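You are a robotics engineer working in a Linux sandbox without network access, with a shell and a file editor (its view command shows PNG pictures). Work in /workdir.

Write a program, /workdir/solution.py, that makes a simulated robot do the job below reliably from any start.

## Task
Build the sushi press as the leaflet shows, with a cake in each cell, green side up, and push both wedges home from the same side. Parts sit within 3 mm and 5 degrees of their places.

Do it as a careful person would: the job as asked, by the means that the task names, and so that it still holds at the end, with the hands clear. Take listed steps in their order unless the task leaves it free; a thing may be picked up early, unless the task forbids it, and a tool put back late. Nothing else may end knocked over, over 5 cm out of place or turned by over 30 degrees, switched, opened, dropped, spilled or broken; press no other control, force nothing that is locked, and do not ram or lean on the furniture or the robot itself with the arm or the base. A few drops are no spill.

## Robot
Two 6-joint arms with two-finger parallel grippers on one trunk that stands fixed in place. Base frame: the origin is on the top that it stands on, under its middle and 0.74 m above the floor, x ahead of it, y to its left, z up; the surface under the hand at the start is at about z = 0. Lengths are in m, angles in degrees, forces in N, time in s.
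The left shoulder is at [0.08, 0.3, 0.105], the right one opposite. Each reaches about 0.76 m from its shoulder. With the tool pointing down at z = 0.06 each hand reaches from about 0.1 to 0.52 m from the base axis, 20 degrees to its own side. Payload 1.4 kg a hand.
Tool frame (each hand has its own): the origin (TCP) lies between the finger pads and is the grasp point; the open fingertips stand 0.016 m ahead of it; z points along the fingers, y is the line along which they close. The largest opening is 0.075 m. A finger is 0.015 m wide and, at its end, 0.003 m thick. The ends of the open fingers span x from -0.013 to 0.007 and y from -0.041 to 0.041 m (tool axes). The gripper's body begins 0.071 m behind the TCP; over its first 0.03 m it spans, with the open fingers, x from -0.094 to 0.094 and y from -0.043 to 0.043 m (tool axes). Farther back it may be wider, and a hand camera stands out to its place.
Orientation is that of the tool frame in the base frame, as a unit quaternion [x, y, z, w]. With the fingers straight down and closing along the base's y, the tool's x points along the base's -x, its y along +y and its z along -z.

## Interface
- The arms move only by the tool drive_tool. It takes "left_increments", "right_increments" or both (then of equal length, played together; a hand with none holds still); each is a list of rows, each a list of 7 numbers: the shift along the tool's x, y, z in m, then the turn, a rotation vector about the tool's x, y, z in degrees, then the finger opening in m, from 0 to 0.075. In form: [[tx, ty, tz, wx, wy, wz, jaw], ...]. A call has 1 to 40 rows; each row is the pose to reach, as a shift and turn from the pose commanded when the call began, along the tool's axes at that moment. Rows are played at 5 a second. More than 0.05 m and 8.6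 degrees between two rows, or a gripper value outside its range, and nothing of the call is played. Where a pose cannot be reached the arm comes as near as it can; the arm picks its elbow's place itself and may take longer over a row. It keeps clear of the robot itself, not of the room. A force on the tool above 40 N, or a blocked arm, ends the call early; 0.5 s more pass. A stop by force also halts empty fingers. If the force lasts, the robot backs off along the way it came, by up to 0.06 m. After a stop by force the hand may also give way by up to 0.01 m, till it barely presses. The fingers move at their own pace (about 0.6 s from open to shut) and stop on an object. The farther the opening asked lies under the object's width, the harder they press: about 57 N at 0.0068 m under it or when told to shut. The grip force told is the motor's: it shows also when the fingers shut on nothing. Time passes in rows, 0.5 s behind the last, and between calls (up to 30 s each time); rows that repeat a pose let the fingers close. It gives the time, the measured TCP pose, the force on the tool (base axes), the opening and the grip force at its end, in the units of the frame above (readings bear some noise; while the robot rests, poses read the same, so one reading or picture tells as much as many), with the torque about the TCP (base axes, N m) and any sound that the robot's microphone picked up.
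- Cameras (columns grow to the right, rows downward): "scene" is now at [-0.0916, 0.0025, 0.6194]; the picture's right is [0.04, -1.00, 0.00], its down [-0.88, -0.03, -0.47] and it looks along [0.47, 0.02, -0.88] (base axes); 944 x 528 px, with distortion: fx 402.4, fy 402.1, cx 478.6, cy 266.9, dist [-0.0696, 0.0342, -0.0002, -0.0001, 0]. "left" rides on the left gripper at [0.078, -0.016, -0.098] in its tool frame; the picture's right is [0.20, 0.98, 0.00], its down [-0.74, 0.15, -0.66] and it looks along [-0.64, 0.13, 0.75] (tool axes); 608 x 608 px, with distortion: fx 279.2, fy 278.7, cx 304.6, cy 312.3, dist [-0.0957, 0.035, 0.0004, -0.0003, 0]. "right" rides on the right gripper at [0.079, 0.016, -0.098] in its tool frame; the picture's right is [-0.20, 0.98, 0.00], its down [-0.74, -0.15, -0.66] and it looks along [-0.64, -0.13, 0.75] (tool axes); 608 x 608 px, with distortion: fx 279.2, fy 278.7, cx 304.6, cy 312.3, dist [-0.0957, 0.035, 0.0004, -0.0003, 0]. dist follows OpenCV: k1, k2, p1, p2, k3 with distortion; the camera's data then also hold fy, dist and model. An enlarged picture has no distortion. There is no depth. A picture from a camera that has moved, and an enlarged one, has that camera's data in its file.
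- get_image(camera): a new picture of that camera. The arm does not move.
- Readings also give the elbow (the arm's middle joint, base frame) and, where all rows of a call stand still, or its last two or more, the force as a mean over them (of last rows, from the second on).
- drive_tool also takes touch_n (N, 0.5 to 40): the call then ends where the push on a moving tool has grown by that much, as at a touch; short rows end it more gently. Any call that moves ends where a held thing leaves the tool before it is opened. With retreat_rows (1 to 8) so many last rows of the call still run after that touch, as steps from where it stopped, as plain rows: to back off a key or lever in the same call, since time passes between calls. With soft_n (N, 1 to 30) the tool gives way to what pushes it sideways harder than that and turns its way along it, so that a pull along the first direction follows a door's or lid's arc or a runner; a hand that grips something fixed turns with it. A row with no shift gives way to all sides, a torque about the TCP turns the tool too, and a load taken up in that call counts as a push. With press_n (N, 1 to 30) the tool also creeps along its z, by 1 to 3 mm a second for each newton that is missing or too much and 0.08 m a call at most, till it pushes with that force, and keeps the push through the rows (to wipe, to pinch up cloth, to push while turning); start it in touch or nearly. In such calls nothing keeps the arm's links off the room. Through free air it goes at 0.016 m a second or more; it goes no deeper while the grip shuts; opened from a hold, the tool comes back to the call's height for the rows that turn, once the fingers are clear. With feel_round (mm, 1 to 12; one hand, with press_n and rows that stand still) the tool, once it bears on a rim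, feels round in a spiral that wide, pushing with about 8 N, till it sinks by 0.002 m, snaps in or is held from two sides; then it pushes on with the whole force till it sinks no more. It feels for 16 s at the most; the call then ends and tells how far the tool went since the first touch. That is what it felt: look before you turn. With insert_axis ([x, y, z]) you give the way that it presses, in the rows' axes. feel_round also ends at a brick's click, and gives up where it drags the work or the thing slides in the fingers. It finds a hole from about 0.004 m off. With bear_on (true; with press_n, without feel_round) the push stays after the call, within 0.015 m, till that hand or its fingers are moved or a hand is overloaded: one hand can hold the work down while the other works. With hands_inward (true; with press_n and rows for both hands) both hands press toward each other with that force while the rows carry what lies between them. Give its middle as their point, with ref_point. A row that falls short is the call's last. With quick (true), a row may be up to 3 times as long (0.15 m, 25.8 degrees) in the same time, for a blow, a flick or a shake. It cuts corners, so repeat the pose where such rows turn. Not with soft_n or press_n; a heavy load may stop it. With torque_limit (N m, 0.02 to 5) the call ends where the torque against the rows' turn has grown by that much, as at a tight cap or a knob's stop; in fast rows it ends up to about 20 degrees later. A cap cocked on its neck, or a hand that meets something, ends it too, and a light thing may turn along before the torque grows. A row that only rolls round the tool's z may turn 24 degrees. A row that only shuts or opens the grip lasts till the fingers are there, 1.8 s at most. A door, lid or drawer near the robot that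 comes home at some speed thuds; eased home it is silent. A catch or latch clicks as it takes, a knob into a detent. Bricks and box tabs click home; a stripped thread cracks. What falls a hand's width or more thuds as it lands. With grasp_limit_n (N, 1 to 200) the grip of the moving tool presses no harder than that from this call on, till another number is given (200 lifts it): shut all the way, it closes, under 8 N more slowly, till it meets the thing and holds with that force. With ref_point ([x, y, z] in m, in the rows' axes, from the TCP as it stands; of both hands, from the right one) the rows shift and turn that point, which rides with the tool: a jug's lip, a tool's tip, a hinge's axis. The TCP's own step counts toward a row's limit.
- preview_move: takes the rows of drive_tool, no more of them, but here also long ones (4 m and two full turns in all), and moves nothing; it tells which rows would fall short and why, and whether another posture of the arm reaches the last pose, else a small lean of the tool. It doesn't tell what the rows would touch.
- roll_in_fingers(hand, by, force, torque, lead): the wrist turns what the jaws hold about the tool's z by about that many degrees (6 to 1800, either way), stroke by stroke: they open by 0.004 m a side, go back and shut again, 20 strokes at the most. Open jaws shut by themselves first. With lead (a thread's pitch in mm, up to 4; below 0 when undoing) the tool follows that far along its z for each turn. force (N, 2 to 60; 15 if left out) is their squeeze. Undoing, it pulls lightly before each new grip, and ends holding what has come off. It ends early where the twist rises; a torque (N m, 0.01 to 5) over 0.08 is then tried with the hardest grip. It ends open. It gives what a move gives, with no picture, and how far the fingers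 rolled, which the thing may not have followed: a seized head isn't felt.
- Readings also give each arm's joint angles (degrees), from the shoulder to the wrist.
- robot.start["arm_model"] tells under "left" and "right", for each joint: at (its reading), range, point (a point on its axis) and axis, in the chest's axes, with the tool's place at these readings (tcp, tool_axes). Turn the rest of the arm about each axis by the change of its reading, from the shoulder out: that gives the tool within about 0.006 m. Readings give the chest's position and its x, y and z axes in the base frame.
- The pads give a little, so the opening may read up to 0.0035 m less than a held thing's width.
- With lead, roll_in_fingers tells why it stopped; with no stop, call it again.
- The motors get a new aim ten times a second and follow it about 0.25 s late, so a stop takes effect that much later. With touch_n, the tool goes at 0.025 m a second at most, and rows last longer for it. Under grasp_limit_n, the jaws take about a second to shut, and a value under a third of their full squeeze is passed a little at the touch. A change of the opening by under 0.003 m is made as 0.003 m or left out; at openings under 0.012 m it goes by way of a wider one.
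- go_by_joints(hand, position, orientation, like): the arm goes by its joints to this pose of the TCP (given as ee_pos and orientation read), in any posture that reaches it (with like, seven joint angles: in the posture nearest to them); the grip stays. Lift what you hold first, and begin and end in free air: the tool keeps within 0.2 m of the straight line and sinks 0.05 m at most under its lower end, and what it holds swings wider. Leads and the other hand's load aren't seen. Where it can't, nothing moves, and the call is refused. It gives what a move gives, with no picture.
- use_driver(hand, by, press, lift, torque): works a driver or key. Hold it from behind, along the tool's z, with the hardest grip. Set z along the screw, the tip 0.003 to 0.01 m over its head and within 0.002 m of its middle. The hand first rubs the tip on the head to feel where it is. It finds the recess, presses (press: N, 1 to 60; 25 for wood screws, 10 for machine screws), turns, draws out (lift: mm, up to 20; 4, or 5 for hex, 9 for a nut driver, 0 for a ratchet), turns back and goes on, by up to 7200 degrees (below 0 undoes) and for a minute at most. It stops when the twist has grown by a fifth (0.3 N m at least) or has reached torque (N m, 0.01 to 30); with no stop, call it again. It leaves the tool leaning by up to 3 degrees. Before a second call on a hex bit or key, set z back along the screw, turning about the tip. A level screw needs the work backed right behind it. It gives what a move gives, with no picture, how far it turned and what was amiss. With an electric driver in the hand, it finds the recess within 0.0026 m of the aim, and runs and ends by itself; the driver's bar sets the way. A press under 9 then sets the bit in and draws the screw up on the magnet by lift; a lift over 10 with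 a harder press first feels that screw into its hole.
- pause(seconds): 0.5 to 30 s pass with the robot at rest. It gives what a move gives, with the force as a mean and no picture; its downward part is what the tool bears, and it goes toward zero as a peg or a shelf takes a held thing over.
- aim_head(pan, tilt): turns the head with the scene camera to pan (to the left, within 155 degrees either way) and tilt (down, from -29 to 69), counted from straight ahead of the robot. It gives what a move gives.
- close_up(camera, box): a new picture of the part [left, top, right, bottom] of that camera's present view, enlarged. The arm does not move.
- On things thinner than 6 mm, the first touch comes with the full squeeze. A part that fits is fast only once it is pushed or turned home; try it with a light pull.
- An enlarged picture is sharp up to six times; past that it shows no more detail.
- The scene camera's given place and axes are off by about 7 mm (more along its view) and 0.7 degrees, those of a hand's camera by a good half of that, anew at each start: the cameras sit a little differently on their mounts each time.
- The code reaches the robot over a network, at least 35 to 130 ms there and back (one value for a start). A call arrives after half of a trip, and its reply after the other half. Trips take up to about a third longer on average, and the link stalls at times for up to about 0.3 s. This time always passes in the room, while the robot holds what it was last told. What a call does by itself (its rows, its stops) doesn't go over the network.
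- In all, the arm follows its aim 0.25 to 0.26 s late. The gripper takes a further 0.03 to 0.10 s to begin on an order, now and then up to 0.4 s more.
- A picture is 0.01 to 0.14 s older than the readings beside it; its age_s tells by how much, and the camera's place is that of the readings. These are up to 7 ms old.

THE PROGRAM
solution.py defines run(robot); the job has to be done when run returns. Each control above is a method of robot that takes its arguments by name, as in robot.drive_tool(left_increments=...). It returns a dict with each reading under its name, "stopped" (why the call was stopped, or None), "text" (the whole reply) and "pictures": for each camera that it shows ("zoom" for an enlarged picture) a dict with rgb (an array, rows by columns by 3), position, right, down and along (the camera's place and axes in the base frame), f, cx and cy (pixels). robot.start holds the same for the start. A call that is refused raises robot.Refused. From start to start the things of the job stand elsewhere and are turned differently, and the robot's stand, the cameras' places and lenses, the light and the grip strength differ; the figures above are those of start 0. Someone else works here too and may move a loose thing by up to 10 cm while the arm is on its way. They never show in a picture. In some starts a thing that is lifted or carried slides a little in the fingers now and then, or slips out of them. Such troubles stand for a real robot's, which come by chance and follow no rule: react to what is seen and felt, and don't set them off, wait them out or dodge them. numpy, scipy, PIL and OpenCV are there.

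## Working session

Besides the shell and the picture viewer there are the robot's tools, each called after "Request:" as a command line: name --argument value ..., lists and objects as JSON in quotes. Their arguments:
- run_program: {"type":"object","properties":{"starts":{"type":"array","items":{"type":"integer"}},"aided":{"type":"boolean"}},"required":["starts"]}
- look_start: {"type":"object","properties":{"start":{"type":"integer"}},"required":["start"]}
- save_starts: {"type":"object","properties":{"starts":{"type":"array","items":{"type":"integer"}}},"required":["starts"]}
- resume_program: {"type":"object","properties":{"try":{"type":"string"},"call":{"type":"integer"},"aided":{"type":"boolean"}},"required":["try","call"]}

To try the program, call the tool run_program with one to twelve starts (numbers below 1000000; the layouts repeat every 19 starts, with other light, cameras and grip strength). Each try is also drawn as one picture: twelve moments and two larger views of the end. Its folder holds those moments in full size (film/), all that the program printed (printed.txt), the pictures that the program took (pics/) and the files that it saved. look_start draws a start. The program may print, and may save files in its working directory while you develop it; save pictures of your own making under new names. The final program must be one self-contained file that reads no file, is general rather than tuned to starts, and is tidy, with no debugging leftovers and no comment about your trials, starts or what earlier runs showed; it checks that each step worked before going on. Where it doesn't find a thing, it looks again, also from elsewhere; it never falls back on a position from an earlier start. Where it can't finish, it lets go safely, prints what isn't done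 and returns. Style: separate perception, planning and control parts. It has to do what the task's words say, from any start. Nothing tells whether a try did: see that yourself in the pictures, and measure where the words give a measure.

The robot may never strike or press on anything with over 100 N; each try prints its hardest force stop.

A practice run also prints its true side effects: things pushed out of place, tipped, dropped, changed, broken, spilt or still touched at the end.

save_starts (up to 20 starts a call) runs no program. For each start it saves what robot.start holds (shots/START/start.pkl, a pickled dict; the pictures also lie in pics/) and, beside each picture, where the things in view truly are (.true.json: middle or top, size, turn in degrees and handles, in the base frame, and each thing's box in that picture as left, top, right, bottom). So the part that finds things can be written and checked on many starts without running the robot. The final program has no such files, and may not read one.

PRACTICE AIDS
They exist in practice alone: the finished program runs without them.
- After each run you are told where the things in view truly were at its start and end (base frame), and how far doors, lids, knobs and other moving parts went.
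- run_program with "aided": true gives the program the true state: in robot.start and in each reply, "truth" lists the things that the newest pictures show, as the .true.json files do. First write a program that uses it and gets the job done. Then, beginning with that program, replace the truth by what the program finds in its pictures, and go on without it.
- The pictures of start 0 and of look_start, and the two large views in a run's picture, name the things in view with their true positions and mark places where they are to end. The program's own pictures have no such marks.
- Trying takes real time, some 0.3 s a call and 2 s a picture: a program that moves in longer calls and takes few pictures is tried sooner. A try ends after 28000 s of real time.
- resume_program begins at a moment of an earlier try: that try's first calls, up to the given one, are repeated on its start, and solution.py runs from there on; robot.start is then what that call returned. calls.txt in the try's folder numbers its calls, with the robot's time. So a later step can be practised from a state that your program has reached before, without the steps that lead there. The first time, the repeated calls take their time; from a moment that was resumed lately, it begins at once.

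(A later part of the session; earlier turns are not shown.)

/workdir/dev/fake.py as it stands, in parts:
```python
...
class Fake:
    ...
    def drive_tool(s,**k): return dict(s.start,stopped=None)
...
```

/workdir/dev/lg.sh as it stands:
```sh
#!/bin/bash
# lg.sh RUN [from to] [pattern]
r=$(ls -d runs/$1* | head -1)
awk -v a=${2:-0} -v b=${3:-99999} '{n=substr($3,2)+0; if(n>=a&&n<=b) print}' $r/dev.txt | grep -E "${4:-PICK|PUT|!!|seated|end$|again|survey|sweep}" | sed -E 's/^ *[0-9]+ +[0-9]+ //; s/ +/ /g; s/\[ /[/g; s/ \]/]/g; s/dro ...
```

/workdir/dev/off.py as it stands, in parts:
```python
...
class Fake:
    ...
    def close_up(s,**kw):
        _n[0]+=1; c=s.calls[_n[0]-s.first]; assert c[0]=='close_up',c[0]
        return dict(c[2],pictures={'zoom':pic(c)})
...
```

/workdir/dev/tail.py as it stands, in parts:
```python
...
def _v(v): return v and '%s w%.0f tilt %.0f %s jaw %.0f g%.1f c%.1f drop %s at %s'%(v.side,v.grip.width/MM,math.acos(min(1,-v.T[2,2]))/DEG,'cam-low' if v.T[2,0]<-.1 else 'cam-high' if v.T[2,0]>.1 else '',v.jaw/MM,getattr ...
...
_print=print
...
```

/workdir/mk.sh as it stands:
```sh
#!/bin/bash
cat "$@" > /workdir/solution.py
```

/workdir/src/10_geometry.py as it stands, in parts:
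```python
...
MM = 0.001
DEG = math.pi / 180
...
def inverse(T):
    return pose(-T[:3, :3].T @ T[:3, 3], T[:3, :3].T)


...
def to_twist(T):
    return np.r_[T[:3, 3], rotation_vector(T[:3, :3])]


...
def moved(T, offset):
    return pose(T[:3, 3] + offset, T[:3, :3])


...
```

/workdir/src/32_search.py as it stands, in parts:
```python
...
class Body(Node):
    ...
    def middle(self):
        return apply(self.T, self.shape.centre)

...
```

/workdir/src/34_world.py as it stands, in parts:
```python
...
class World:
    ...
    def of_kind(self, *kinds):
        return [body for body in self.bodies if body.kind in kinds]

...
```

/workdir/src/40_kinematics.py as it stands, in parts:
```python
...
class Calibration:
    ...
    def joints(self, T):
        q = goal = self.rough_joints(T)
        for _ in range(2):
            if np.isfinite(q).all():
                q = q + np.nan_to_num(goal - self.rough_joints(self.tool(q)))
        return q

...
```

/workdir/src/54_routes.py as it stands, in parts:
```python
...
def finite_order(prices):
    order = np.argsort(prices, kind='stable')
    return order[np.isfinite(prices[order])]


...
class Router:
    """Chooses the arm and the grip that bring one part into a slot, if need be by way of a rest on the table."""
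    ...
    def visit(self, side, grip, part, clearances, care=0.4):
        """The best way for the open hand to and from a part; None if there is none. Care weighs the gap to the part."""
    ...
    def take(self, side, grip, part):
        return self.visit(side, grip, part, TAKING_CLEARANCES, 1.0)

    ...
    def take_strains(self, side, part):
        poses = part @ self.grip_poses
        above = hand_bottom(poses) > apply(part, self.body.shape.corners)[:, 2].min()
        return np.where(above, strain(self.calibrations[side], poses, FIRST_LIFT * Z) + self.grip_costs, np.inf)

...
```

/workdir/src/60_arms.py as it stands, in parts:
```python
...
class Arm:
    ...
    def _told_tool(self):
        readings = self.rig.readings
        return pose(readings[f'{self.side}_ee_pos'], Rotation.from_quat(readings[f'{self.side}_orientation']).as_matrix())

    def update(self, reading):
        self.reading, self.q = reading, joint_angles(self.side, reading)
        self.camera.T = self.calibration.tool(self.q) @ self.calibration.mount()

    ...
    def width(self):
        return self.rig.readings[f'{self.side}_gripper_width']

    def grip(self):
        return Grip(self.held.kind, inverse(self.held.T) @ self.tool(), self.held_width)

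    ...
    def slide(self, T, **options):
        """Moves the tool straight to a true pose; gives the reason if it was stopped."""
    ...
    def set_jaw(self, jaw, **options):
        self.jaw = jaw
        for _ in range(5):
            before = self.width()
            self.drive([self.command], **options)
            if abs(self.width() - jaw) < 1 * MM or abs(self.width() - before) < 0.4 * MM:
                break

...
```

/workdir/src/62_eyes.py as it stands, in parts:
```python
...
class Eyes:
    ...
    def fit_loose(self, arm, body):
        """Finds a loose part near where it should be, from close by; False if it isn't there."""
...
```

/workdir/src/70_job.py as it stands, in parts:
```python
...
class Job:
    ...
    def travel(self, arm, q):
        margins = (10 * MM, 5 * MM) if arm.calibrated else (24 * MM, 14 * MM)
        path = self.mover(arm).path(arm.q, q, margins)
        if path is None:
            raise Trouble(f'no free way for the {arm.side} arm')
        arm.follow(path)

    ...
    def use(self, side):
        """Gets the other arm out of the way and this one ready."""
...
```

```bash
cd /workdir && cat src/24_shapes.py | sed -n 1,108p; cat src/22_robot_shapes.py
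```

```text
# ======================================================================================
# Perception: the shapes of the parts (mm; x along, y across, z up from the middle of the underside)
# ======================================================================================
SLAB_TOP, FLOOR_TOP, POST_X, POST_HALF, MORTISE, POST_SHOULDER = 22, 28, 122, (10, 8), (106.4, 123.3), 134.6
GROOVE_Y, END_WALL_X, DIVIDER_X, CELL_PITCH = 33, 86, 28, 56


def base_solids():
    (wide, deep), (low, high), root, neck = POST_HALF, MORTISE, SLAB_TOP - 0.6, FLOOR_TOP - 2
    solids = [block(both(120), both(40), (0, 2.7), ORANGE), block(both(139.6), both(57.6), (2.7, root), ORANGE),
              loft([(both(103.5), both(half), z) for half, z in ((27.2, root), (27.2, neck), (26.6, FLOOR_TOP))], PALE)]
    for s in (-1, 1):
        x, levels = s * POST_X, ((0, root), (0, neck), (0.8, FLOOR_TOP))
        solids += [loft([(both(103.5), (s * (38.7 + chamfer), s * 52), z) for chamfer, z in levels], ORANGE),
                   loft([((s * (103.7 + chamfer), s * 110), both(52), z) for chamfer, z in levels], ORANGE),
                   block(both(wide, x), both(deep), (root, low), PALE),
                   block((x - wide, x - 4.7), both(deep), (low, high), PALE),
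                   block((x + 4.7, x + wide), both(deep), (low, high), PALE),
                   loft([(both(wide, x), both(deep), high), (both(wide, x), both(deep), POST_SHOULDER),
                         (both(7.7, x), both(5.4), 140.4)], PALE)]
    return solids


def wall_solids(length, thickness, height, notches, upward):
    """A wall with notches (place, width) that have chamfered mouths, in its upper or its lower edge."""
    def level(h):
        return h if upward else height - h
    root, end, ys = height - 19.4, length / 2, both(thickness / 2)
    solids = [block(both(end), ys, (level(0), level(root)), PALE)]
    xs = [-end] + [x for place, width in notches for x in both(width / 2, place)] + [end]
    for a, b in zip(xs[::2], xs[1::2]):
        outline = [(a, root), (b, root), (a, height - 3), (b, height - 3),
                   (a + 1.5 * (a > -end), height), (b - 1.5 * (b < end), height)]
        solids.append(prism([(x, level(h)) for x, h in outline], ys, PALE))
    return solids


def lid_solids():
    feet = [loft([(both(22.9, x), both(25.7), 0), (both(24.4, x), both(27.2), 3), (both(24.4, x), both(27.2), 16)], PALE)
            for x in (-CELL_PITCH, 0, CELL_PITCH)]
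    return feet + [block(both(81), both(14.8), (16, 26), PALE), block(both(60), both(7.9), (26, 38), PALE)]


def bar_solids():
    solids = [block(both(POST_X - 11), both(15), (0, 14), ORANGE)]
    for s in (-1, 1):
        solids.append(block((s * (POST_X + 11), s * 141), both(15), (0, 14), ORANGE))
        solids += [block(both(11, s * POST_X), (t * 9, t * 15), (0, 14), ORANGE) for t in (-1, 1)]
    return solids


def wedge_solids():
    sections = ((-8.4, 4, 13.6), (26, 4, 10.1), (30, 2.6, 8.3))
    return [block(both(6.9), (-30, -8.4), (0, 19.9), DARK),
            Solid([(s * half, y, z) for y, half, top in sections for s in (-1, 1) for z in (0, top)], DARK)]


def cake_solids():
    angles = (np.arange(12) + 0.5) * math.pi / 6
    stalks = [prism(zip(8.6 * k + 4.25 * np.cos(angles), 25.55 + 4.25 * np.sin(angles)), both(24), GREEN) for k in range(-2, 3)]
    return [block(both(22), both(24.3), (0, 23), RICE)] + stalks


CROSS_NOTCHES = [(-GROOVE_Y, 11.2), (GROOVE_Y, 11.2)]
LONG_NOTCHES = [(-END_WALL_X, 11.2), (-DIVIDER_X, 7.2), (DIVIDER_X, 7.2), (END_WALL_X, 11.2)]
BOARD_TOP = 8
SHAPES = {'base': Shape(base_solids(), 2.5 * MM),
          'long wall': Shape(wall_solids(206, 10, 44, LONG_NOTCHES, True), 2 * MM),
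          'end wall': Shape(wall_solids(100, 10, 38, CROSS_NOTCHES, False), 2 * MM),
          'divider': Shape(wall_solids(100, 6, 38, CROSS_NOTCHES, False), 2 * MM),
          'cake': Shape(cake_solids(), 2 * MM, crispness=0.8),
          'lid': Shape(lid_solids(), 2 * MM),
          'bar': Shape(bar_solids(), 2 * MM),
          'wedge': Shape(wedge_solids(), 1 * MM),
          'mould board': Shape([block(both(130), both(130), (0, BOARD_TOP), BOARD)], 5 * MM),
          'cake board': Shape([block(both(130), both(150), (0, BOARD_TOP), BOARD)], 5 * MM),
          'leaflet': Shape([prism([(0, 0), (3, 0), (149, 258), (152, 258)], both(210))], 6 * MM)}
RACKS = Shape([block(both(21, 58), both(3, y + s * (6.5 if abs(y) < 60 else 8.5)), (0, 16)) for y in (-90, -30, 30, 90) for s in (-1, 1)]
              + [block(both(3, x + s * 8.5), both(21), (0, 16)) for x in (-100, -42) for s in (-1, 1)])
LEAFLET_STAND = Shape([prism([(-5, 0), (144, 264), (200, 264), (200, 0)], both(216))])

# The ways in which each kind of part can lie, the usual one first, with the quarter turns that it takes to right it.
UPRIGHT, ON_FACE, ON_END, OVERTURNED = np.eye(4), turn(X, 90 * DEG), turn(Y, 90 * DEG), turn(X, math.pi)
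WALL_RESTS = [(UPRIGHT, 0), (ON_FACE, 2), (ON_END, 1), (OVERTURNED, 2)]
RESTS = {'long wall': WALL_RESTS, 'end wall': WALL_RESTS, 'divider': WALL_RESTS,
         'cake': [(UPRIGHT, 0), (ON_FACE, 1), (ON_END, 1), (OVERTURNED, 2)],
         'lid': WALL_RESTS + [(turn(X, 131 * DEG), 3)],
         'bar': [(UPRIGHT, 0), (ON_FACE, 2)],
         'wedge': [(UPRIGHT, 0), (ON_END, 1), (inverse(ON_END), 1), (turn(Y, math.pi), 2), (ON_FACE, 1)]}
COUNTS = {'base': 1, 'mould board': 1, 'cake board': 1, 'long wall': 2, 'lid': 1, 'bar': 1, 'cake': 3,
          'end wall': 2, 'divider': 2, 'wedge': 2}


@functools.cache
def squashed_cake(axis, share):
    """A cake that the fingers have squeezed to that share of its width along one axis."""
    cake, scale = SHAPES['cake'], np.where(np.arange(3) == axis, share, 1.0)
    solids = [Solid((cake.centre + (solid.corners - cake.centre) * scale) / MM, solid.material) for solid in cake.solids]
    return Shape(solids, 2 * MM, cake.crispness)


def lying(kind, rest, spot=(0, 0, 0), yaw=0.0):
    """The pose of a thing that lies that way with its middle over the spot."""
    shape = SHAPES[kind]
    middle = apply(rest, shape.centre)
    return pose(spot) @ turn(Z, yaw) @ shift(-middle[0], -middle[1], -apply(rest, shape.corners)[:, 2].min()) @ rest



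# ======================================================================================
# Perception: the robot's own shape (mm, in the frames of its links)
# ======================================================================================
def skin(solids, spacing):
    """Points over the surface of solids."""
    points = []
    for solid in solids:
        for a, b, c in solid.facets:
            n = math.ceil(max(np.linalg.norm(e) for e in (b - a, c - b, a - c)) / spacing * 1.5)
            i, j = np.triu_indices(n + 1)
            points.append(a + np.outer(i / n, b - a) + np.outer((j - i) / n, c - a))
    points = np.vstack(points)
    first = np.unique(np.round(points / spacing), axis=0, return_index=True)[1]
    return np.vstack([points[first]] + [solid.corners for solid in solids])


def finger_solids(sign):
    """A finger whose pad lies in the plane y = 0."""
    layers = [((-4, 7), 3, 16), ((-18, 7), 7, 0), ((-39, 7), 14, -20), ((-60, 7), 21, -35),
              ((-97, 7), 28, -49), ((-97, 7), 28, -70)]
    layers = [(xs, (0, sign * thickness), z) for xs, thickness, z in layers]
    return [loft(layers[:3]), loft(layers[2:4]), loft(layers[3:])]


def round_rod(radius, centre, zs):
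    return Solid([(centre[0] + radius * math.cos(a), centre[1] + radius * math.sin(a), z)
                  for a in (np.arange(8) + 0.5) * math.pi / 4 for z in zs])


FINGERS = {sign: Shape(finger_solids(sign)) for sign in (1, -1)}
PALM = Shape([block((-97, 7), both(46), (-87, -62)), block((-100, -70), both(16), (-110, -87)),
              round_rod(31, (-44, 0), (-190, -87)), block((-15, 85), both(20), (-130, -113))])
CAMERA_BODY = Shape([block(both(22), both(22), (-28, -1))])
LINKS = {0: Shape([round_rod(42, (0, 0), (-105, -45)), block((-35, 55), both(42), (-45, 35))]),
         1: Shape([block(both(33), both(36), (30, 70)), block(both(27), both(28), (70, 190)),
                   block(both(36), both(42), (190, 302))]),
         2: Shape([block((-40, 75), both(48), (-40, 95)), block((70, 285), both(38), (25, 95))]),
         3: Shape([block((-35, 110), both(36), (-35, 100))])}
ROBOT_STAND = Shape([round_rod(56, (0, 0), (0, 60)), loft([(both(35), both(35), 60), ((-140, 10), both(60), 700)])]
                    + [block((22, 98), both(102, y), (0, 7)) for y in (300, -300)])
```

```bash
cd /workdir && ls runs exp dev && cat dev/cake.py && grep -l grasp_limit exp/* dev/*.py
```

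```text
dev:
a.png
b.png
c1.py
c2.py
c3.py
cake.py
cal6.pkl
cg.py
cg2.py
col.pkl
d1.py
ed.py
f1.py
f2.py
f3.py
f4.py
f5.py
f6.py
f7.py
fake.py
feat.pkl
g1.py
k1.py
lg.sh
lib.py
m0.png
m1.png
m1.py
m2.png
off.py
p1.py
p2.py
patch.py
pics.py
pmodels.py
press_views.pkl
r1.py
r2.py
r3.py
replay.py
resume.txt
s1.py
s2.py
s3.py
show.sh
sv.py
sv1.py
t1.py
t2.py
t3.py
t4.py
t5.py
t6.py
t7.py
tail.py
tile.py
vlib.py
wedge.py
wt.py

exp:
basic.py
e1.py
e10.py
e2.py
e3.py
e4.py

runs:
002_start3
003_start10
004_start3
005_start6
006_start6
007_start6
008_start6
009_start0
010_start1
011_start1
012_start1
013_start1
014_start1
015_start1
016_start1
017_start1
018_start1
019_start1
020_start1
021_start1
022_start1
023_start1
024_start1
025_start1
026_start2
026_start4
027_start4
027_start5
027_start6
STOP=True
arm=job.arms['right']; rob=job.rig.robot
def go(jaw,dz=0,rows=1,**o):
    T=moved(home,dz*MM*Z); v=to_twist(inverse(arm.command)@T); arm.command=T; arm.jaw=jaw
    r=rob.drive_tool(right_increments=[[*map(float,v[:3]*(i+1)/rows),*map(float,v[3:]/DEG),float(jaw)] for i in range(rows)],**o)
    job.rig.readings.update(r); arm.update(arm._told_tool())
    if r['stopped']: arm.command=arm.reading
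    return '%.1f/%.1f%s'%(r['right_gripper_width']/MM-W/MM,r['right_gripper_force'],'*' if r['stopped'] else '')
def z():
    r=rob.close_up(camera='right',box=[250,250,350,350]); t=min([t for t in r['truth'] if t['name'].endswith('cake')],key=lambda t:np.linalg.norm(body.middle()-t['centre']))
    return round((t['centre'][2]-body.middle()[2])/MM)
def cycle(first,hold):
    out=[go(j if j==0 else W+j*MM,**o) for j,o in first]; hold=hold and W+hold*MM
    out+=[go(hold,12,2),go(hold,12,5)]; h=z(); out.append('z%d'%h)
    if h<4: go(W+10*MM,12)
    else: go(hold,12.5-h,3); go(W+10*MM,12.5-h)
    go(W+10*MM,0,3)
    return ' '.join(out)
for body,(name,first,hold,count) in zip(sorted(job.world.of_kind('cake'),key=lambda b:np.linalg.norm(b.middle()[:2]-(.088,-.145))),PLANS):
    router=Router(job.world,job.calibrations,body,job.world.slots[6])
    rough=router.take_strains('right',body.T); visit=next(v for v in (router.take('right',router.grips[i],body.T) for i in finite_order(rough)) if v)
    arm.set_jaw(visit.jaw); job.travel(arm,arm.calibration.joints(moved(visit.T,visit.away))); job.eyes.fit_loose(arm,body); visit=router.take('right',visit.grip,body.T)
    arm.slide(moved(visit.T,visit.away)); arm.slide(visit.T); arm.slide(visit.T); W=visit.grip.width; home=arm.command
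    _print(name,_v(visit),body.middle()/MM); _print(' | '.join(cycle(first,hold) for k in range(count)))
    arm.slide(moved(visit.T,visit.away))
dev/cg.py
dev/wedge.py
```

```bash
cd /workdir && for r in 013 014 015 016 017 018; do echo == $r; cut -c1-900 runs/${r}_start1/printed.txt | tail -8; done; cat dev/patch.py; cat dev/tail.py
```

```text
== 013
left divider: the fingers did not close on the divider as they should.
left divider: the fingers did not close on the divider as they should.
left divider: the fingers did not close on the divider as they should.
left divider: the fingers did not close on the divider as they should.
left divider: the fingers did not close on the divider as they should.
left divider: the fingers did not close on the divider as they should.
left divider: the fingers did not close on the divider as they should.
Not in place: left divider, right divider, middle cake, left cake, right cake, lid, bar, left wedge, right wedge.
== 014
  File "solution.py", line 2556, in <lambda>
    _wrap(Job,_name,None,lambda s,*a,_name=_name:_SNAP[0] and _snap(_name,*a))
                                                              ~~~~~^^^^^^^^^^
  File "solution.py", line 2545, in _snap
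    b=io.BytesIO(); _P(b).dump((_job[0],extra,_truth[0]))
                    ~~~~~~~~~~^^^^^^^^^^^^^^^^^^^^^^^^^^^
_pickle.PicklingError: Can't pickle <class '<run_path>.Job'>: import of module '<run_path>' failed

== 015
middle cake: the cake has slipped from the fingers.
The middle cake does not sit in its place.
The middle cake does not sit in its place.
middle cake: the cake has slipped from the fingers.
middle cake: no cake can be taken.
middle cake: no cake can be taken.
middle cake: no cake can be taken.
Not in place: middle cake, left cake, right cake, lid, bar, left wedge, right wedge.
== 016
lim3 35.3/8.6 34.7/5.5 up 34.7/4.8 34.7/4.6 34.7/4.2 open 58.7/0.0 58.7/0.0
lim3 37.3/2.5 37.3/1.9 up 37.3/1.5 37.3/1.8 37.3/1.5 open 59.1/0.1 59.1/0.0
lim3 37.6/1.9 33.3/7.2 up 33.3/6.6 33.3/7.1 33.3/7.3 open 59.4/0.0 59.4/0.1
lim3 36.0/9.7 34.7/4.7 up 34.7/4.7 34.7/4.7 34.7/4.3 open 58.7/0.1 58.7/0.0
lim4 34.3/5.9 34.0/5.4 up 34.0/5.2 34.0/5.7 34.0/6.0 open 59.1/0.0 59.1/0.0
lim4 35.3/4.2 35.3/3.6 up 35.3/3.6 35.3/3.6 35.3/4.2 open 59.4/0.1 59.4/0.0
lim4 35.6/3.5 35.6/3.1 up 35.6/3.6 35.6/3.8 35.6/3.9 open 59.4/0.0 59.4/0.0
lim4 38.0/1.1 34.3/5.2 up 34.3/5.5 34.3/4.6 34.3/5.6 open 59.1/0.0 59.1/0.0
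== 017
lim1 0.0/46.4 0.0/45.8 up 0.0/45.7 0.0/46.1 z13 t0 0.0/46.0 open 58.7/0.1 58.7/0.0
lim1 0.0/46.3 0.0/46.0 up 0.0/45.4 0.0/45.8 z13 t0 0.0/45.9 open 59.4/0.1 59.4/0.0
pos3 43.6/0.0 43.6/0.1 up 43.6/0.0 43.6/0.1 z13 t0 43.6/0.0 open 59.4/0.0 59.4/0.0
pos3 43.6/0.1 43.6/0.0 up 43.6/0.0 43.6/0.0 z13 t0 43.6/0.0 open 59.4/0.0 59.4/0.1
pos3 43.6/0.1 43.6/0.0 up 43.6/0.1 43.6/0.1 z13 t0 43.6/0.0 open 59.4/0.0 59.4/0.1
pos4 41.6/0.0 41.6/0.1 up 41.6/0.1 41.6/0.0 z13 t0 41.6/0.1 open 59.4/0.1 59.4/0.0
pos4 41.6/0.1 41.6/0.0 up 41.6/0.0 41.6/0.0 z13 t0 41.6/0.1 open 59.4/0.0 59.4/0.1
pos4 41.6/0.2 41.6/0.0 up 41.6/0.2 41.6/0.1 z13 t0 41.6/0.1 open 59.4/0.0 59.4/0.1
== 018
pos5 46.2/0.0 39.3/1.1* up 39.3/1.4 39.3/1.6 z29 t0 39.3/1.8
pos5 46.2/0.0 39.9/0.1 up 39.9/0.1 39.9/0.1 z15 t0
pos5 45.9/0.2 39.9/0.5 up 39.9/0.1 39.9/0.0 z15 t0
pos5 45.9/0.1 39.9/0.0 up 39.9/0.1 39.9/0.0 z15 t0
pos5 45.9/0.1 39.9/0.0 up 40.3/0.9 40.3/1.0 z20 t0 39.9/1.3
pos5 45.9/0.1 40.3/0.7 up 40.3/0.7 40.3/0.4 z29 t0 40.3/0.8
pos5 46.2/0.2 40.3/0.4 up 40.3/0.0 40.3/0.1 z15 t0
pos5 46.2/0.0 40.3/0.8 up 40.3/0.1 40.3/0.1 z15 t0
for s,t in zip(job.world.slots,leaflet_slots()):
    b=s.body; s.__dict__.update(t.__dict__); s.body=b

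# ---------------- dev harness ----------------
import pickle,time,traceback,sys,os
np.set_printoptions(precision=1,suppress=True,linewidth=200)
_log=open('dev.txt','w'); _t0=time.time(); _n=[0]; _job=[None]; _truth=[[]]; _pic=[0]
_NAMES={'sushi press base':'base','long mould wall':'long wall','thick end wall':'end wall','thin divider':'divider','knotweed sushi cake':'cake','pressing lid':'lid','cross bar':'bar','wedge':'wedge','sushi mould board':'mould board','sushi cake board':'cake board'}
def L(*a):
    print('%4.0f %4.0f #%d'%(time.time()-_t0,_job[0].rig.readings.get('time_s',0) if _job[0] else 0,_n[0]),*a,file=_log,flush=True)
def _tw(T): return to_twist(T)/np.r_[[MM]*3,[DEG]*3]
class _Robot:
    def __init__(s,r):
        s.r=r; s.start=r.start; s.Refused=r.Refused; s.f=None if os.environ.get('REPLAY') else open('calls.pkl','wb'); s.save('start',{},r.start); _truth[0]=r.start.get('truth',[])
    def save(s,name,kw,rep):
        if s.f is None: return
        rep=dict(rep); rep['pictures']={k:dict(p,rgb=cv2.imencode('.png',np.ascontiguousarray(p['rgb']),[cv2.IMWRITE_PNG_COMPRESSION,1])[1]) for k,p in (rep.get('pictures') or {}).items()}
        pickle.dump((name,kw,rep),s.f); s.f.flush()
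    def __getattr__(s,name):
        def f(**kw):
            rep=getattr(s.r,name)(**kw); _n[0]+=1; s.save(name,kw,rep)
            if rep.get('truth'): _truth[0]=rep['truth']
            if name=='drive_tool':
                side='left' if 'left_increments' in kw else 'right'
                snd=[l for l in rep.get('text','').split('\n') if 'sound' in l.lower() or 'heard' in l.lower()]
                if rep['stopped'] or snd or 'touch_n' in kw or 'short' in rep.get('text',''): L('      drive',side,len(kw[side+'_increments']),np.array(kw[side+'_increments'][-1][:3])/MM,{k:v for k,v in kw.items() if 'incr' not in k},'F',np.array(rep[side+'_contact_force']),'w %.1f'%(rep[side+'_gripper_width']/MM),(rep['stopped'] or '')[:70],snd or '','SHORT' if 'short' in rep.get('text','') else '')
            return rep
        return f
def _err(b):
    ts=[t for t in _truth[0] if _NAMES.get(t['name'])==b.kind]
    if not ts: return ''
    t=min(ts,key=lambda t:np.linalg.norm(b.middle()-t['centre']))
    return 'err %s yaw %.0f/%.0f tilt %.0f/%.0f'%((b.middle()-t['centre'])/MM,math.atan2(b.T[1,0],b.T[0,0])/DEG,t['yaw'],math.acos(min(1,b.T[2,2]))/DEG,t['tilt'])
def _true_off(slot,w):
    ts=[t for t in _truth[0] if _NAMES.get(t['name'])==slot.kind]; bs=[t for t in _truth[0] if t['name']=='sushi press base']
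    if not ts or not bs: return ''
    c=np.array(bs[0]['centre'])*(1,1,0); B=max((pose(c)@turn(Z,bs[0]['yaw']*DEG+k) for k in (0,math.pi)),key=lambda T:T[0,1])
    o=min((apply(inverse(B),t['centre'])-apply(slot.local,SHAPES[slot.kind].centre) for t in ts),key=np.linalg.norm)
    return 'TRUE %s'%(o/MM)
def _draw(views,bodies,tag):
    for view in views:
        im=np.ascontiguousarray((255*(view.rgb[...,::-1]/255)**.75).astype(np.uint8))
        for b in bodies:
            if not view.shows(b): continue
            t=Trace(view,b,_job[0].world.bodies,most=500)
            for u in view.project(apply(b.T,t.points)): cv2.circle(im,tuple(np.round(u*16).astype(int)),12,(255,0,0) if b.carrier is not view.camera else (0,0,255),-1,cv2.LINE_AA,4)
        cv2.putText(im,'%d %s'%(_n[0],tag),(4,16),0,.55,(0,255,255),2)
        os.makedirs('ov',exist_ok=True); _pic[0]+=1; cv2.imwrite('ov/%03d_%03d_%s.jpg'%(_n[0],_pic[0],tag),im)
def _wrap(cls,name,after=None,before=None):
    f=getattr(cls,name)
    def g(s,*a,**k):
        c=before(s,*a,**k) if before else None
        r=f(s,*a,**k)
        if after: after(s,r,c,*a,**k)
        return r
    setattr(cls,name,g)
_last=[None]; _views=[]
_locate=locate
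def locate(*a,**k):
    r=_locate(*a,**k); _last[0]='%.2f/%d'%r[:2]; return r
_wrap(Eyes,'hand_view',lambda s,r,c,*a,**k:_views.append(r) or _views.__delitem__(slice(0,-5)))
_wrap(Eyes,'scene_view',lambda s,r,c,*a,**k:_views.append(r) or _views.__delitem__(slice(0,-5)))
def _a(s,r,c,arm,views,without=None):
    L('    press',arm.side,r,_last[0],'cam moved',_tw(inverse(c)@arm.camera.T),'mount',arm.calibration.state[12:15]/MM,'sd',np.sqrt(np.diag(arm.calibration.covariance)[12:15])/MM)
    if without is None: _draw(views,s.world.bodies,'press')
_wrap(Eyes,'fit_press',_a,lambda s,arm,*a,**k:arm.camera.T)
def _a(s,r,c,arm,views):
    P=inverse(arm.tool()@PAD); L('    held',r,_last[0],'moved',_tw(P@arm.held.T@inverse(P@c)),'w %.1f'%(arm.width()/MM),_err(arm.held))
    _draw(views if sys._getframe(2).f_code.co_name!='look_at_held' or not r else views[1:],[arm.held],'held')
_wrap(Eyes,'fit_held',_a,lambda s,arm,view:arm.held.T)
def _a(s,r,c,arm,body):
    L('    loose',body.kind,r,_last[0],'moved',_tw(inverse(c[0])@body.T),'cam',_tw(inverse(c[1])@arm.camera.T),_err(body)); _draw(_views[-1:],s.world.bodies,'loose')
_wrap(Eyes,'fit_loose',_a,lambda s,arm,body:(body.T,arm.camera.T))
def _a(s,r,c,arm,slot,fall):
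    o,a=slot.offset(s.world.base,slot.body); L('    seated',r,_last[0],o/MM,_true_off(slot,s.world),'%.1f deg'%(a/DEG),_err(slot.body)); _draw(_views[-1:],s.world.bodies,'seated')
_wrap(Eyes,'fit_seated',_a)
_wrap(Eyes,'fit_pushed_press',lambda s,r,c,arm,view:(L('    pushed',r,_last[0],'wedge by',(arm.held.middle()-c)/MM),_draw([view],s.world.bodies,'pushed')),lambda s,arm,view:arm.held.middle())
_wrap(Eyes,'check_press',lambda s,r,c,*a:L('    check',r,_last[0],_tw(inverse(c)@s.world.base.T)),lambda s,*a:s.world.base.T)
def _a(s,r,c,*a):
    L('  survey: missing',s.world.missing(COUNTS),'cam',_tw(inverse(s.scene_prior.mean)@s.scene.T))
    for b in s.world.bodies: L('      %-11s q%.2f'%(b.kind,b.quality),b.middle()/MM,'tilt %.0f'%(math.acos(min(1,b.T[2,2]))/DEG),_err(b))
    _draw(_views[-5:],s.world.bodies,'survey')
_wrap(Eyes,'survey',_a)
_wrap(Eyes,'search_missing',lambda s,r,c,arm:(L('    sweep missing',s.world.missing(RESTS)),_draw([r],s.world.bodies,'sweep')))
_wrap(Eyes,'find_again',lambda s,r,c,arm,b:(L('    find again',b in s.world.bodies,b.middle()/MM,_err(b)),_draw(_views[-1:],s.world.bodies,'again')))
def _v(v): return v and '%s w%.0f tilt %.0f %s jaw %.0f g%.1f c%.1f drop %s at %s'%(v.side,v.grip.width/MM,math.acos(min(1,-v.T[2,2]))/DEG,'cam-low' if v.T[2,0]<-.1 else 'cam-high' if v.T[2,0]>.1 else '',v.jaw/MM,getattr(v.grip,'cost',0),v.cost,v.drop,v.T[:3,3]/MM)
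_choose=choose_part
def choose_part(w,c,slot):
    r=_choose(w,c,slot); L('PICK',slot.name,r and _v(r[1]),r and (r[1].grip.askew/DEG if r[1].grip.askew.any() else '')); return r
_wrap(Router,'next_visit',lambda s,r,c,*a:L('PUT',_v(r)))
_wrap(Arm,'feel_to',lambda s,r,c,T,f:L('    feel_to left %.1f'%(r/MM),(s.tool()[:3,3]-T[:3,3])/MM,'%.1f deg'%(distance(s.tool(),T)[1]/DEG)))
_wrap(Arm,'set_jaw',lambda s,r,c,jaw,**k:k and L('    shut',k,'w %.1f'%(s.width()/MM),'N',s.rig.readings[s.side+'_gripper_force']))
_wrap(Job,'__init__',lambda s,r,c,*a:_job.__setitem__(0,s))
import io
class _P(pickle.Pickler):
    def persistent_id(s,o):
        if isinstance(o,Shape): return next((k for k,v in SHAPES.items() if v is o),'cake')
        if isinstance(o,_Robot): return '@robot'
        if isinstance(o,type) and globals().get(o.__name__) is o: return '@'+o.__name__
        if isinstance(o,np.ndarray) and o.dtype==np.uint8 and o.ndim==3: return ('rgb',o.shape)
def _unsnap(data,robot):
    class U(pickle.Unpickler):
        def persistent_load(s,k):
            return np.broadcast_to(np.uint8(0),k[1]) if isinstance(k,tuple) else robot if k=='@robot' else globals()[k[1:]] if k[0]=='@' else SHAPES[k]
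    return U(io.BytesIO(data)).load()
def _snap(tag,*extra):
    b=io.BytesIO(); _P(b).dump((_job[0],extra,_truth[0]))
    with open('snaps.pkl','ab') as f: pickle.dump((_n[0],tag,b.getvalue()),f)
def _snaps(d):
    f=open(d+'/snaps.pkl','rb'); out=[]
    while True:
        try: out.append(pickle.load(f))
        except EOFError: return out
_SNAP=[True]
for _name in ('fit_loose','find_again','fit_seated','fit_held','fit_press'):
    _wrap(Eyes,_name,None,lambda s,arm,*a,_name=_name,**k:_SNAP[0] and _snap(_name,arm,*[x for x in a if not isinstance(x,(View,list))]))
for _name in ('pick','put'):
    _wrap(Job,_name,None,lambda s,*a,_name=_name:_SNAP[0] and _snap(_name,*a))
_print=print
def print(*a,**k):
    _print(*a,**k)
    if not k: L('!!',*a)
_run=run; _Job=Job
def run(robot):
    global Job
    robot=_Robot(robot)
    if robot.start['time_s']>0:
        d,n=open('/workdir/dev/resume.txt').read().split(); _n[0]=int(n)
        job,extra,_=_unsnap([x for x in _snaps(d) if x[0]==int(n)][-1][2],robot); _job[0]=job
        Job.__new__=lambda c,*a:job; Job.__init__=lambda s,r:None; Job.prepare=lambda s:None
        if os.path.exists('/workdir/dev/patch.py'): 
            g=dict(globals(),job=job,extra=extra); exec(open('/workdir/dev/patch.py').read(),g)
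            if g.get('STOP'): return
    try: _run(robot)
    except Exception: print(traceback.format_exc()[-1500:])
    L('end')
```

```bash
cd /workdir && grep -n "PICK.*cake" runs/027_start4/dev.txt | cut -c1-150; cp dev/patch.py dev/patch0.py; cat > dev/patch.py <<'E'
STOP=True
rob=job.rig.robot
def go(jaw,dz=0,rows=1,**o):
    T=moved(home,dz*MM*Z); v=to_twist(inverse(arm.command)@T); arm.command=T; arm.jaw=jaw
    r=rob.drive_tool(**{arm.side+'_increments':[[*map(float,v[:3]*(i+1)/rows),*map(float,v[3:]/DEG),float(jaw)] for i in range(rows)]},**o)
    job.rig.readings.update(r); arm.update(arm._told_tool())
    if r['stopped']: arm.command=arm.reading
    return '%.1f/%.1f%s'%(arm.width()/MM-W/MM,r[arm.side+'_gripper_force'],'*' if r['stopped'] else '')
def z():
    r=rob.close_up(camera=arm.side,box=[250,250,350,350]); t=min([t for t in r['truth'] if t['name'].endswith('cake')],key=lambda t:np.linalg.norm(body.middle()-t['centre']))
    return round((t['centre'][2]-body.middle()[2])/MM),t['tilt']
def A():
    out=[go(0,grasp_limit_n=2),go(0)]
    if arm.width()>W-5.2*MM: out+=['>',go(arm.width()-3.1*MM,grasp_limit_n=3),go(arm.jaw)]
    return out
def B(): return [go(W-6.5*MM,grasp_limit_n=3),go(arm.jaw),go(arm.jaw)]
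def C(): return [go(W-7*MM,grasp_limit_n=2),go(arm.jaw),go(arm.jaw)]
def cycle(f):
    out=f(); hold=arm.jaw
    out+=['up',go(hold,12,2),go(hold,12,5)]; h,t=z(); out.append('z%d t%d'%(h-h0,t)); h-=h0
    if h<4: go(W+14*MM,12)
    else: go(hold,12.5-h,3); go(W+14*MM,12.5-h)
    go(W+14*MM,0,3)
    return ' '.join(out)
for body,f in zip(job.world.of_kind('cake'),(A,B,C)):
    arm=job.use('right' if body.middle()[1]<0 else 'left')
    router=Router(job.world,job.calibrations,body,job.world.slots[6])
    rough=router.take_strains(arm.side,body.T); visit=next(v for v in (router.take(arm.side,router.grips[i],body.T) for i in finite_order(rough) if router.grips[i].width>.049) if v)
    arm.set_jaw(visit.jaw); job.travel(arm,arm.calibration.joints(moved(visit.T,visit.away))); job.eyes.fit_loose(arm,body); visit=router.take(arm.side,visit.grip,body.T)
    arm.slide(moved(visit.T,visit.away)); arm.slide(visit.T); arm.slide(visit.T); W=visit.grip.width; home=arm.command; h0=z()[0]
    _print(f.__name__,_v(visit),body.middle()/MM); _print('\n'.join(cycle(f) for k in range(8)))
    arm.slide(moved(visit.T,visit.away))
E
./mk.sh src/*.py dev/tail.py
```

```text
190: 329  466 #223 PICK middle cake right w50 tilt 15 cam-low jaw 68 g0.8 c0.0 drop None at [251.8   8.1  33.1] 
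210: 357  520 #251 PICK left cake right w50 tilt 15 cam-low jaw 68 g1.1 c0.0 drop None at [ 493.7 -163.9   42.7] 
242: 381  556 #275 PICK left cake right w50 tilt 16 cam-low jaw 68 g1.1 c0.0 drop None at [ 490.2 -157.8   45. ] 
269: 411  602 #302 PICK right cake right w50 tilt 15 cam-low jaw 68 g0.9 c0.0 drop None at [ 239.8 -469.4   35.9] 
301: 438  638 #325 PICK right cake right w50 tilt 0  jaw 68 g0.7 c0.0 drop None at [ 241.6 -459.2   32.9] 
330: 457  666 #345 PICK right cake right w50 tilt 15 cam-low jaw 68 g1.1 c0.0 drop None at [ 233.9 -481.6   36. ] 
```

```bash
cd /workdir && echo "/workdir/runs/027_start4 223" > dev/resume.txt
```

```text
(no output)
```

Request:
resume_program --try "027_start4" --call 223 --aided true

```text
start 4: the program crashed; ended at 682 s after 170 calls; force stops 0; side effects: sushi cake2 broken; picture: runs/028_start4/film.png
truly, at the start (base frame, m): sushi press base middle [0.382, 0.0, 0.07], turned -92.0 degrees; long mould wall middle [0.274, 0.3, 0.03], turned -93.0 degrees; thick end wall middle [0.473, 0.186, 0.027], turned -157.0 degrees; thin divider middle [0.433, 0.321, 0.027], turned -3.0 degrees; long mould wall middle [0.332, 0.297, 0.03], turned -93.0 degrees; thick end wall middle [0.443, 0.49, 0.019], turned -34.0 degrees; thin divider middle [0.43, 0.261, 0.027], turned -3.0 degrees; knotweed sushi cake middle [0.25, -0.004, 0.015], turned -73.0 degrees; knotweed sushi cake middle [0.231, -0.471, 0.015], turned -109.0 degrees; knotweed sushi cake middle [0.495, -0.177, 0.023], turned 125.0 degrees; pressing lid middle [0.343, -0.254, 0.027], turned -90.0 degrees; cross bar middle [0.365, -0.4, 0.015], turned 0.0 degrees; wedge middle [0.165, -0.153, 0.01], turned 61.0 degrees; wedge middle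 [0.498, -0.262, 0.018], turned 64.0 degrees; sushi mould board middle [0.374, 0.295, 0.008], turned -93.0 degrees; sushi cake board middle [0.365, -0.292, 0.004], turned -90.0 degrees
truly, at the end (base frame, m): sushi press base middle [0.382, 0.0, 0.07], turned -92.0 degrees; long mould wall middle [0.349, 0.002, 0.044], turned 88.0 degrees; thick end wall middle [0.379, -0.086, 0.047], turned -2.0 degrees; thin divider middle [0.38, -0.028, 0.047], turned -2.0 degrees; long mould wall middle [0.415, -0.001, 0.044], turned -92.0 degrees; thick end wall middle [0.386, 0.086, 0.047], turned -2.0 degrees; thin divider middle [0.383, 0.029, 0.047], turned -2.0 degrees; knotweed sushi cake middle [0.252, -0.003, 0.015], turned -73.0 degrees; knotweed sushi cake middle [0.177, -0.482, 0.015], turned -108.0 degrees; knotweed sushi cake middle [0.496, -0.177, 0.023], turned 125.0 degrees; pressing lid middle [0.343, -0.254, 0.027], turned -90.0 degrees; cross bar middle [0.365, -0.4, 0.015], turned 0.0 degrees; wedge middle [0.165, -0.153, 0.01], turned 61.0 degrees; wedge middle [0.498, -0.262, 0.018], turned 64.0 degrees; sushi cake board middle [0.365, -0.292, 0.004], turned -90.0 degrees; blue tea bowl middle [0.123, -0.688, 0.023], turned -90.0 degrees
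A right w50 tilt 0  jaw 68 g0.5 c0.1 drop None at [253.7  -3.2  21.2] [254.2  -4.6  15. ]
-0.9/2.4 -4.8/2.1 > -8.3/5.8* -8.5/4.4 up -8.5/4.8 -8.5/5.2 z11 t0
-5.6/3.7 -5.8/2.2 up -5.8/2.7 -5.8/2.6 z10 t0
-8.9/6.5 -8.9/5.5 up -8.9/6.1 -8.9/5.3 z10 t0
-5.1/3.0 -5.3/2.8 up -5.5/2.6 -5.5/2.3 z11 t0
-6.5/2.4 -6.5/2.9 up -6.5/2.4 -6.5/3.1 z11 t0
-5.6/2.9 -5.6/2.6 up -4.3/9.7 -5.8/2.7 z10 t0
-5.8/2.5 -5.8/2.4 up -5.8/2.8 -5.8/2.2 z11 t0
-6.0/2.3 -6.0/2.0 up -6.0/2.7 -6.0/2.7 z10 t0
B right w50 tilt 1  jaw 58 g0.5 c0.2 drop None at [ 499.8 -173.    29.9] [ 500.5 -174.3   23.8]
-3.4/1.2 -6.8/3.6* -6.8/3.8 up -6.8/3.5 -6.8/3.6 z9 t0
-5.3/1.8 -5.3/2.3 -5.3/2.5 up -5.3/2.3 -5.3/2.3 z9 t0
-5.3/4.5 -5.6/2.6 -5.6/2.5 up -5.6/2.9 -5.6/2.3 z10 t0
-3.9/1.9 -7.3/3.7* -7.3/4.2 up -7.3/3.8 -7.3/3.8 z11 t0
-3.8/2.2 -7.2/3.8* -7.2/4.1 up -7.2/4.5 -7.2/3.8 z9 t0
-5.5/3.0 -5.5/2.4 -5.6/2.0 up -5.6/2.7 -5.6/2.1 z9 t0
-3.9/1.4 -7.3/3.6* -7.3/3.6 up -7.3/4.2 -7.3/3.9 z9 t0
-4.6/1.6 -6.0/0.0* -6.8/0.0 up -6.3/2.8 -6.3/2.0 z9 t1
Traceback (most recent call last):
  File "solution.py", line 2863, in run
    g=dict(globals(),job=job,extra=extra); exec(open('/workdir/dev/patch.py').read(),g)
                                           ~~~~^^^^^^^^^^^^^^^^^^^^^^^^^^^^^^^^^^^^^^^^
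  File "<string>", line 30, in <module>
AttributeError: 'NoneType' object has no attribute 'T'
```

```bash
cd /workdir && cp dev/patch0.py dev/patch.py && W=190 dev/lg.sh 027_start4 356 400; ls runs/027_start4/ov | sed -n '/^3[5-9]/p' | tr '\n' ' '
```

```text
#362 PUT right w50 tilt 15 cam-low jaw 60 g0.0 c0.7 drop 0.025 at [385.6 -43.3 89.4]
#376 seated True 0.39/187 [1.1 0.5 -0.8] TRUE [1. 1. 12.2] 4.1 deg err [4.3 1.3 -13.] yaw -91/88 tilt 4/61
#376 PICK lid right w16 tilt 15 cam-low jaw 42 g1.1 c0.0 at [349.5 -254.4 52.9] 
#388 PUT right w16 tilt 15 cam-low jaw 26 g0.0 c0.9 drop 0.0 at [387.1 2.3 102.4]
352_102_loose.jpg 361_103_held.jpg 368_104_held.jpg 368_105_press.jpg 373_106_held.jpg 376_107_seated.jpg 380_108_loose.jpg 387_109_held.jpg 395_110_held.jpg 395_111_press.jpg 397_112_held.jpg 397_113_press.jpg 399_114_held.jpg 399_115_press.jpg 
```

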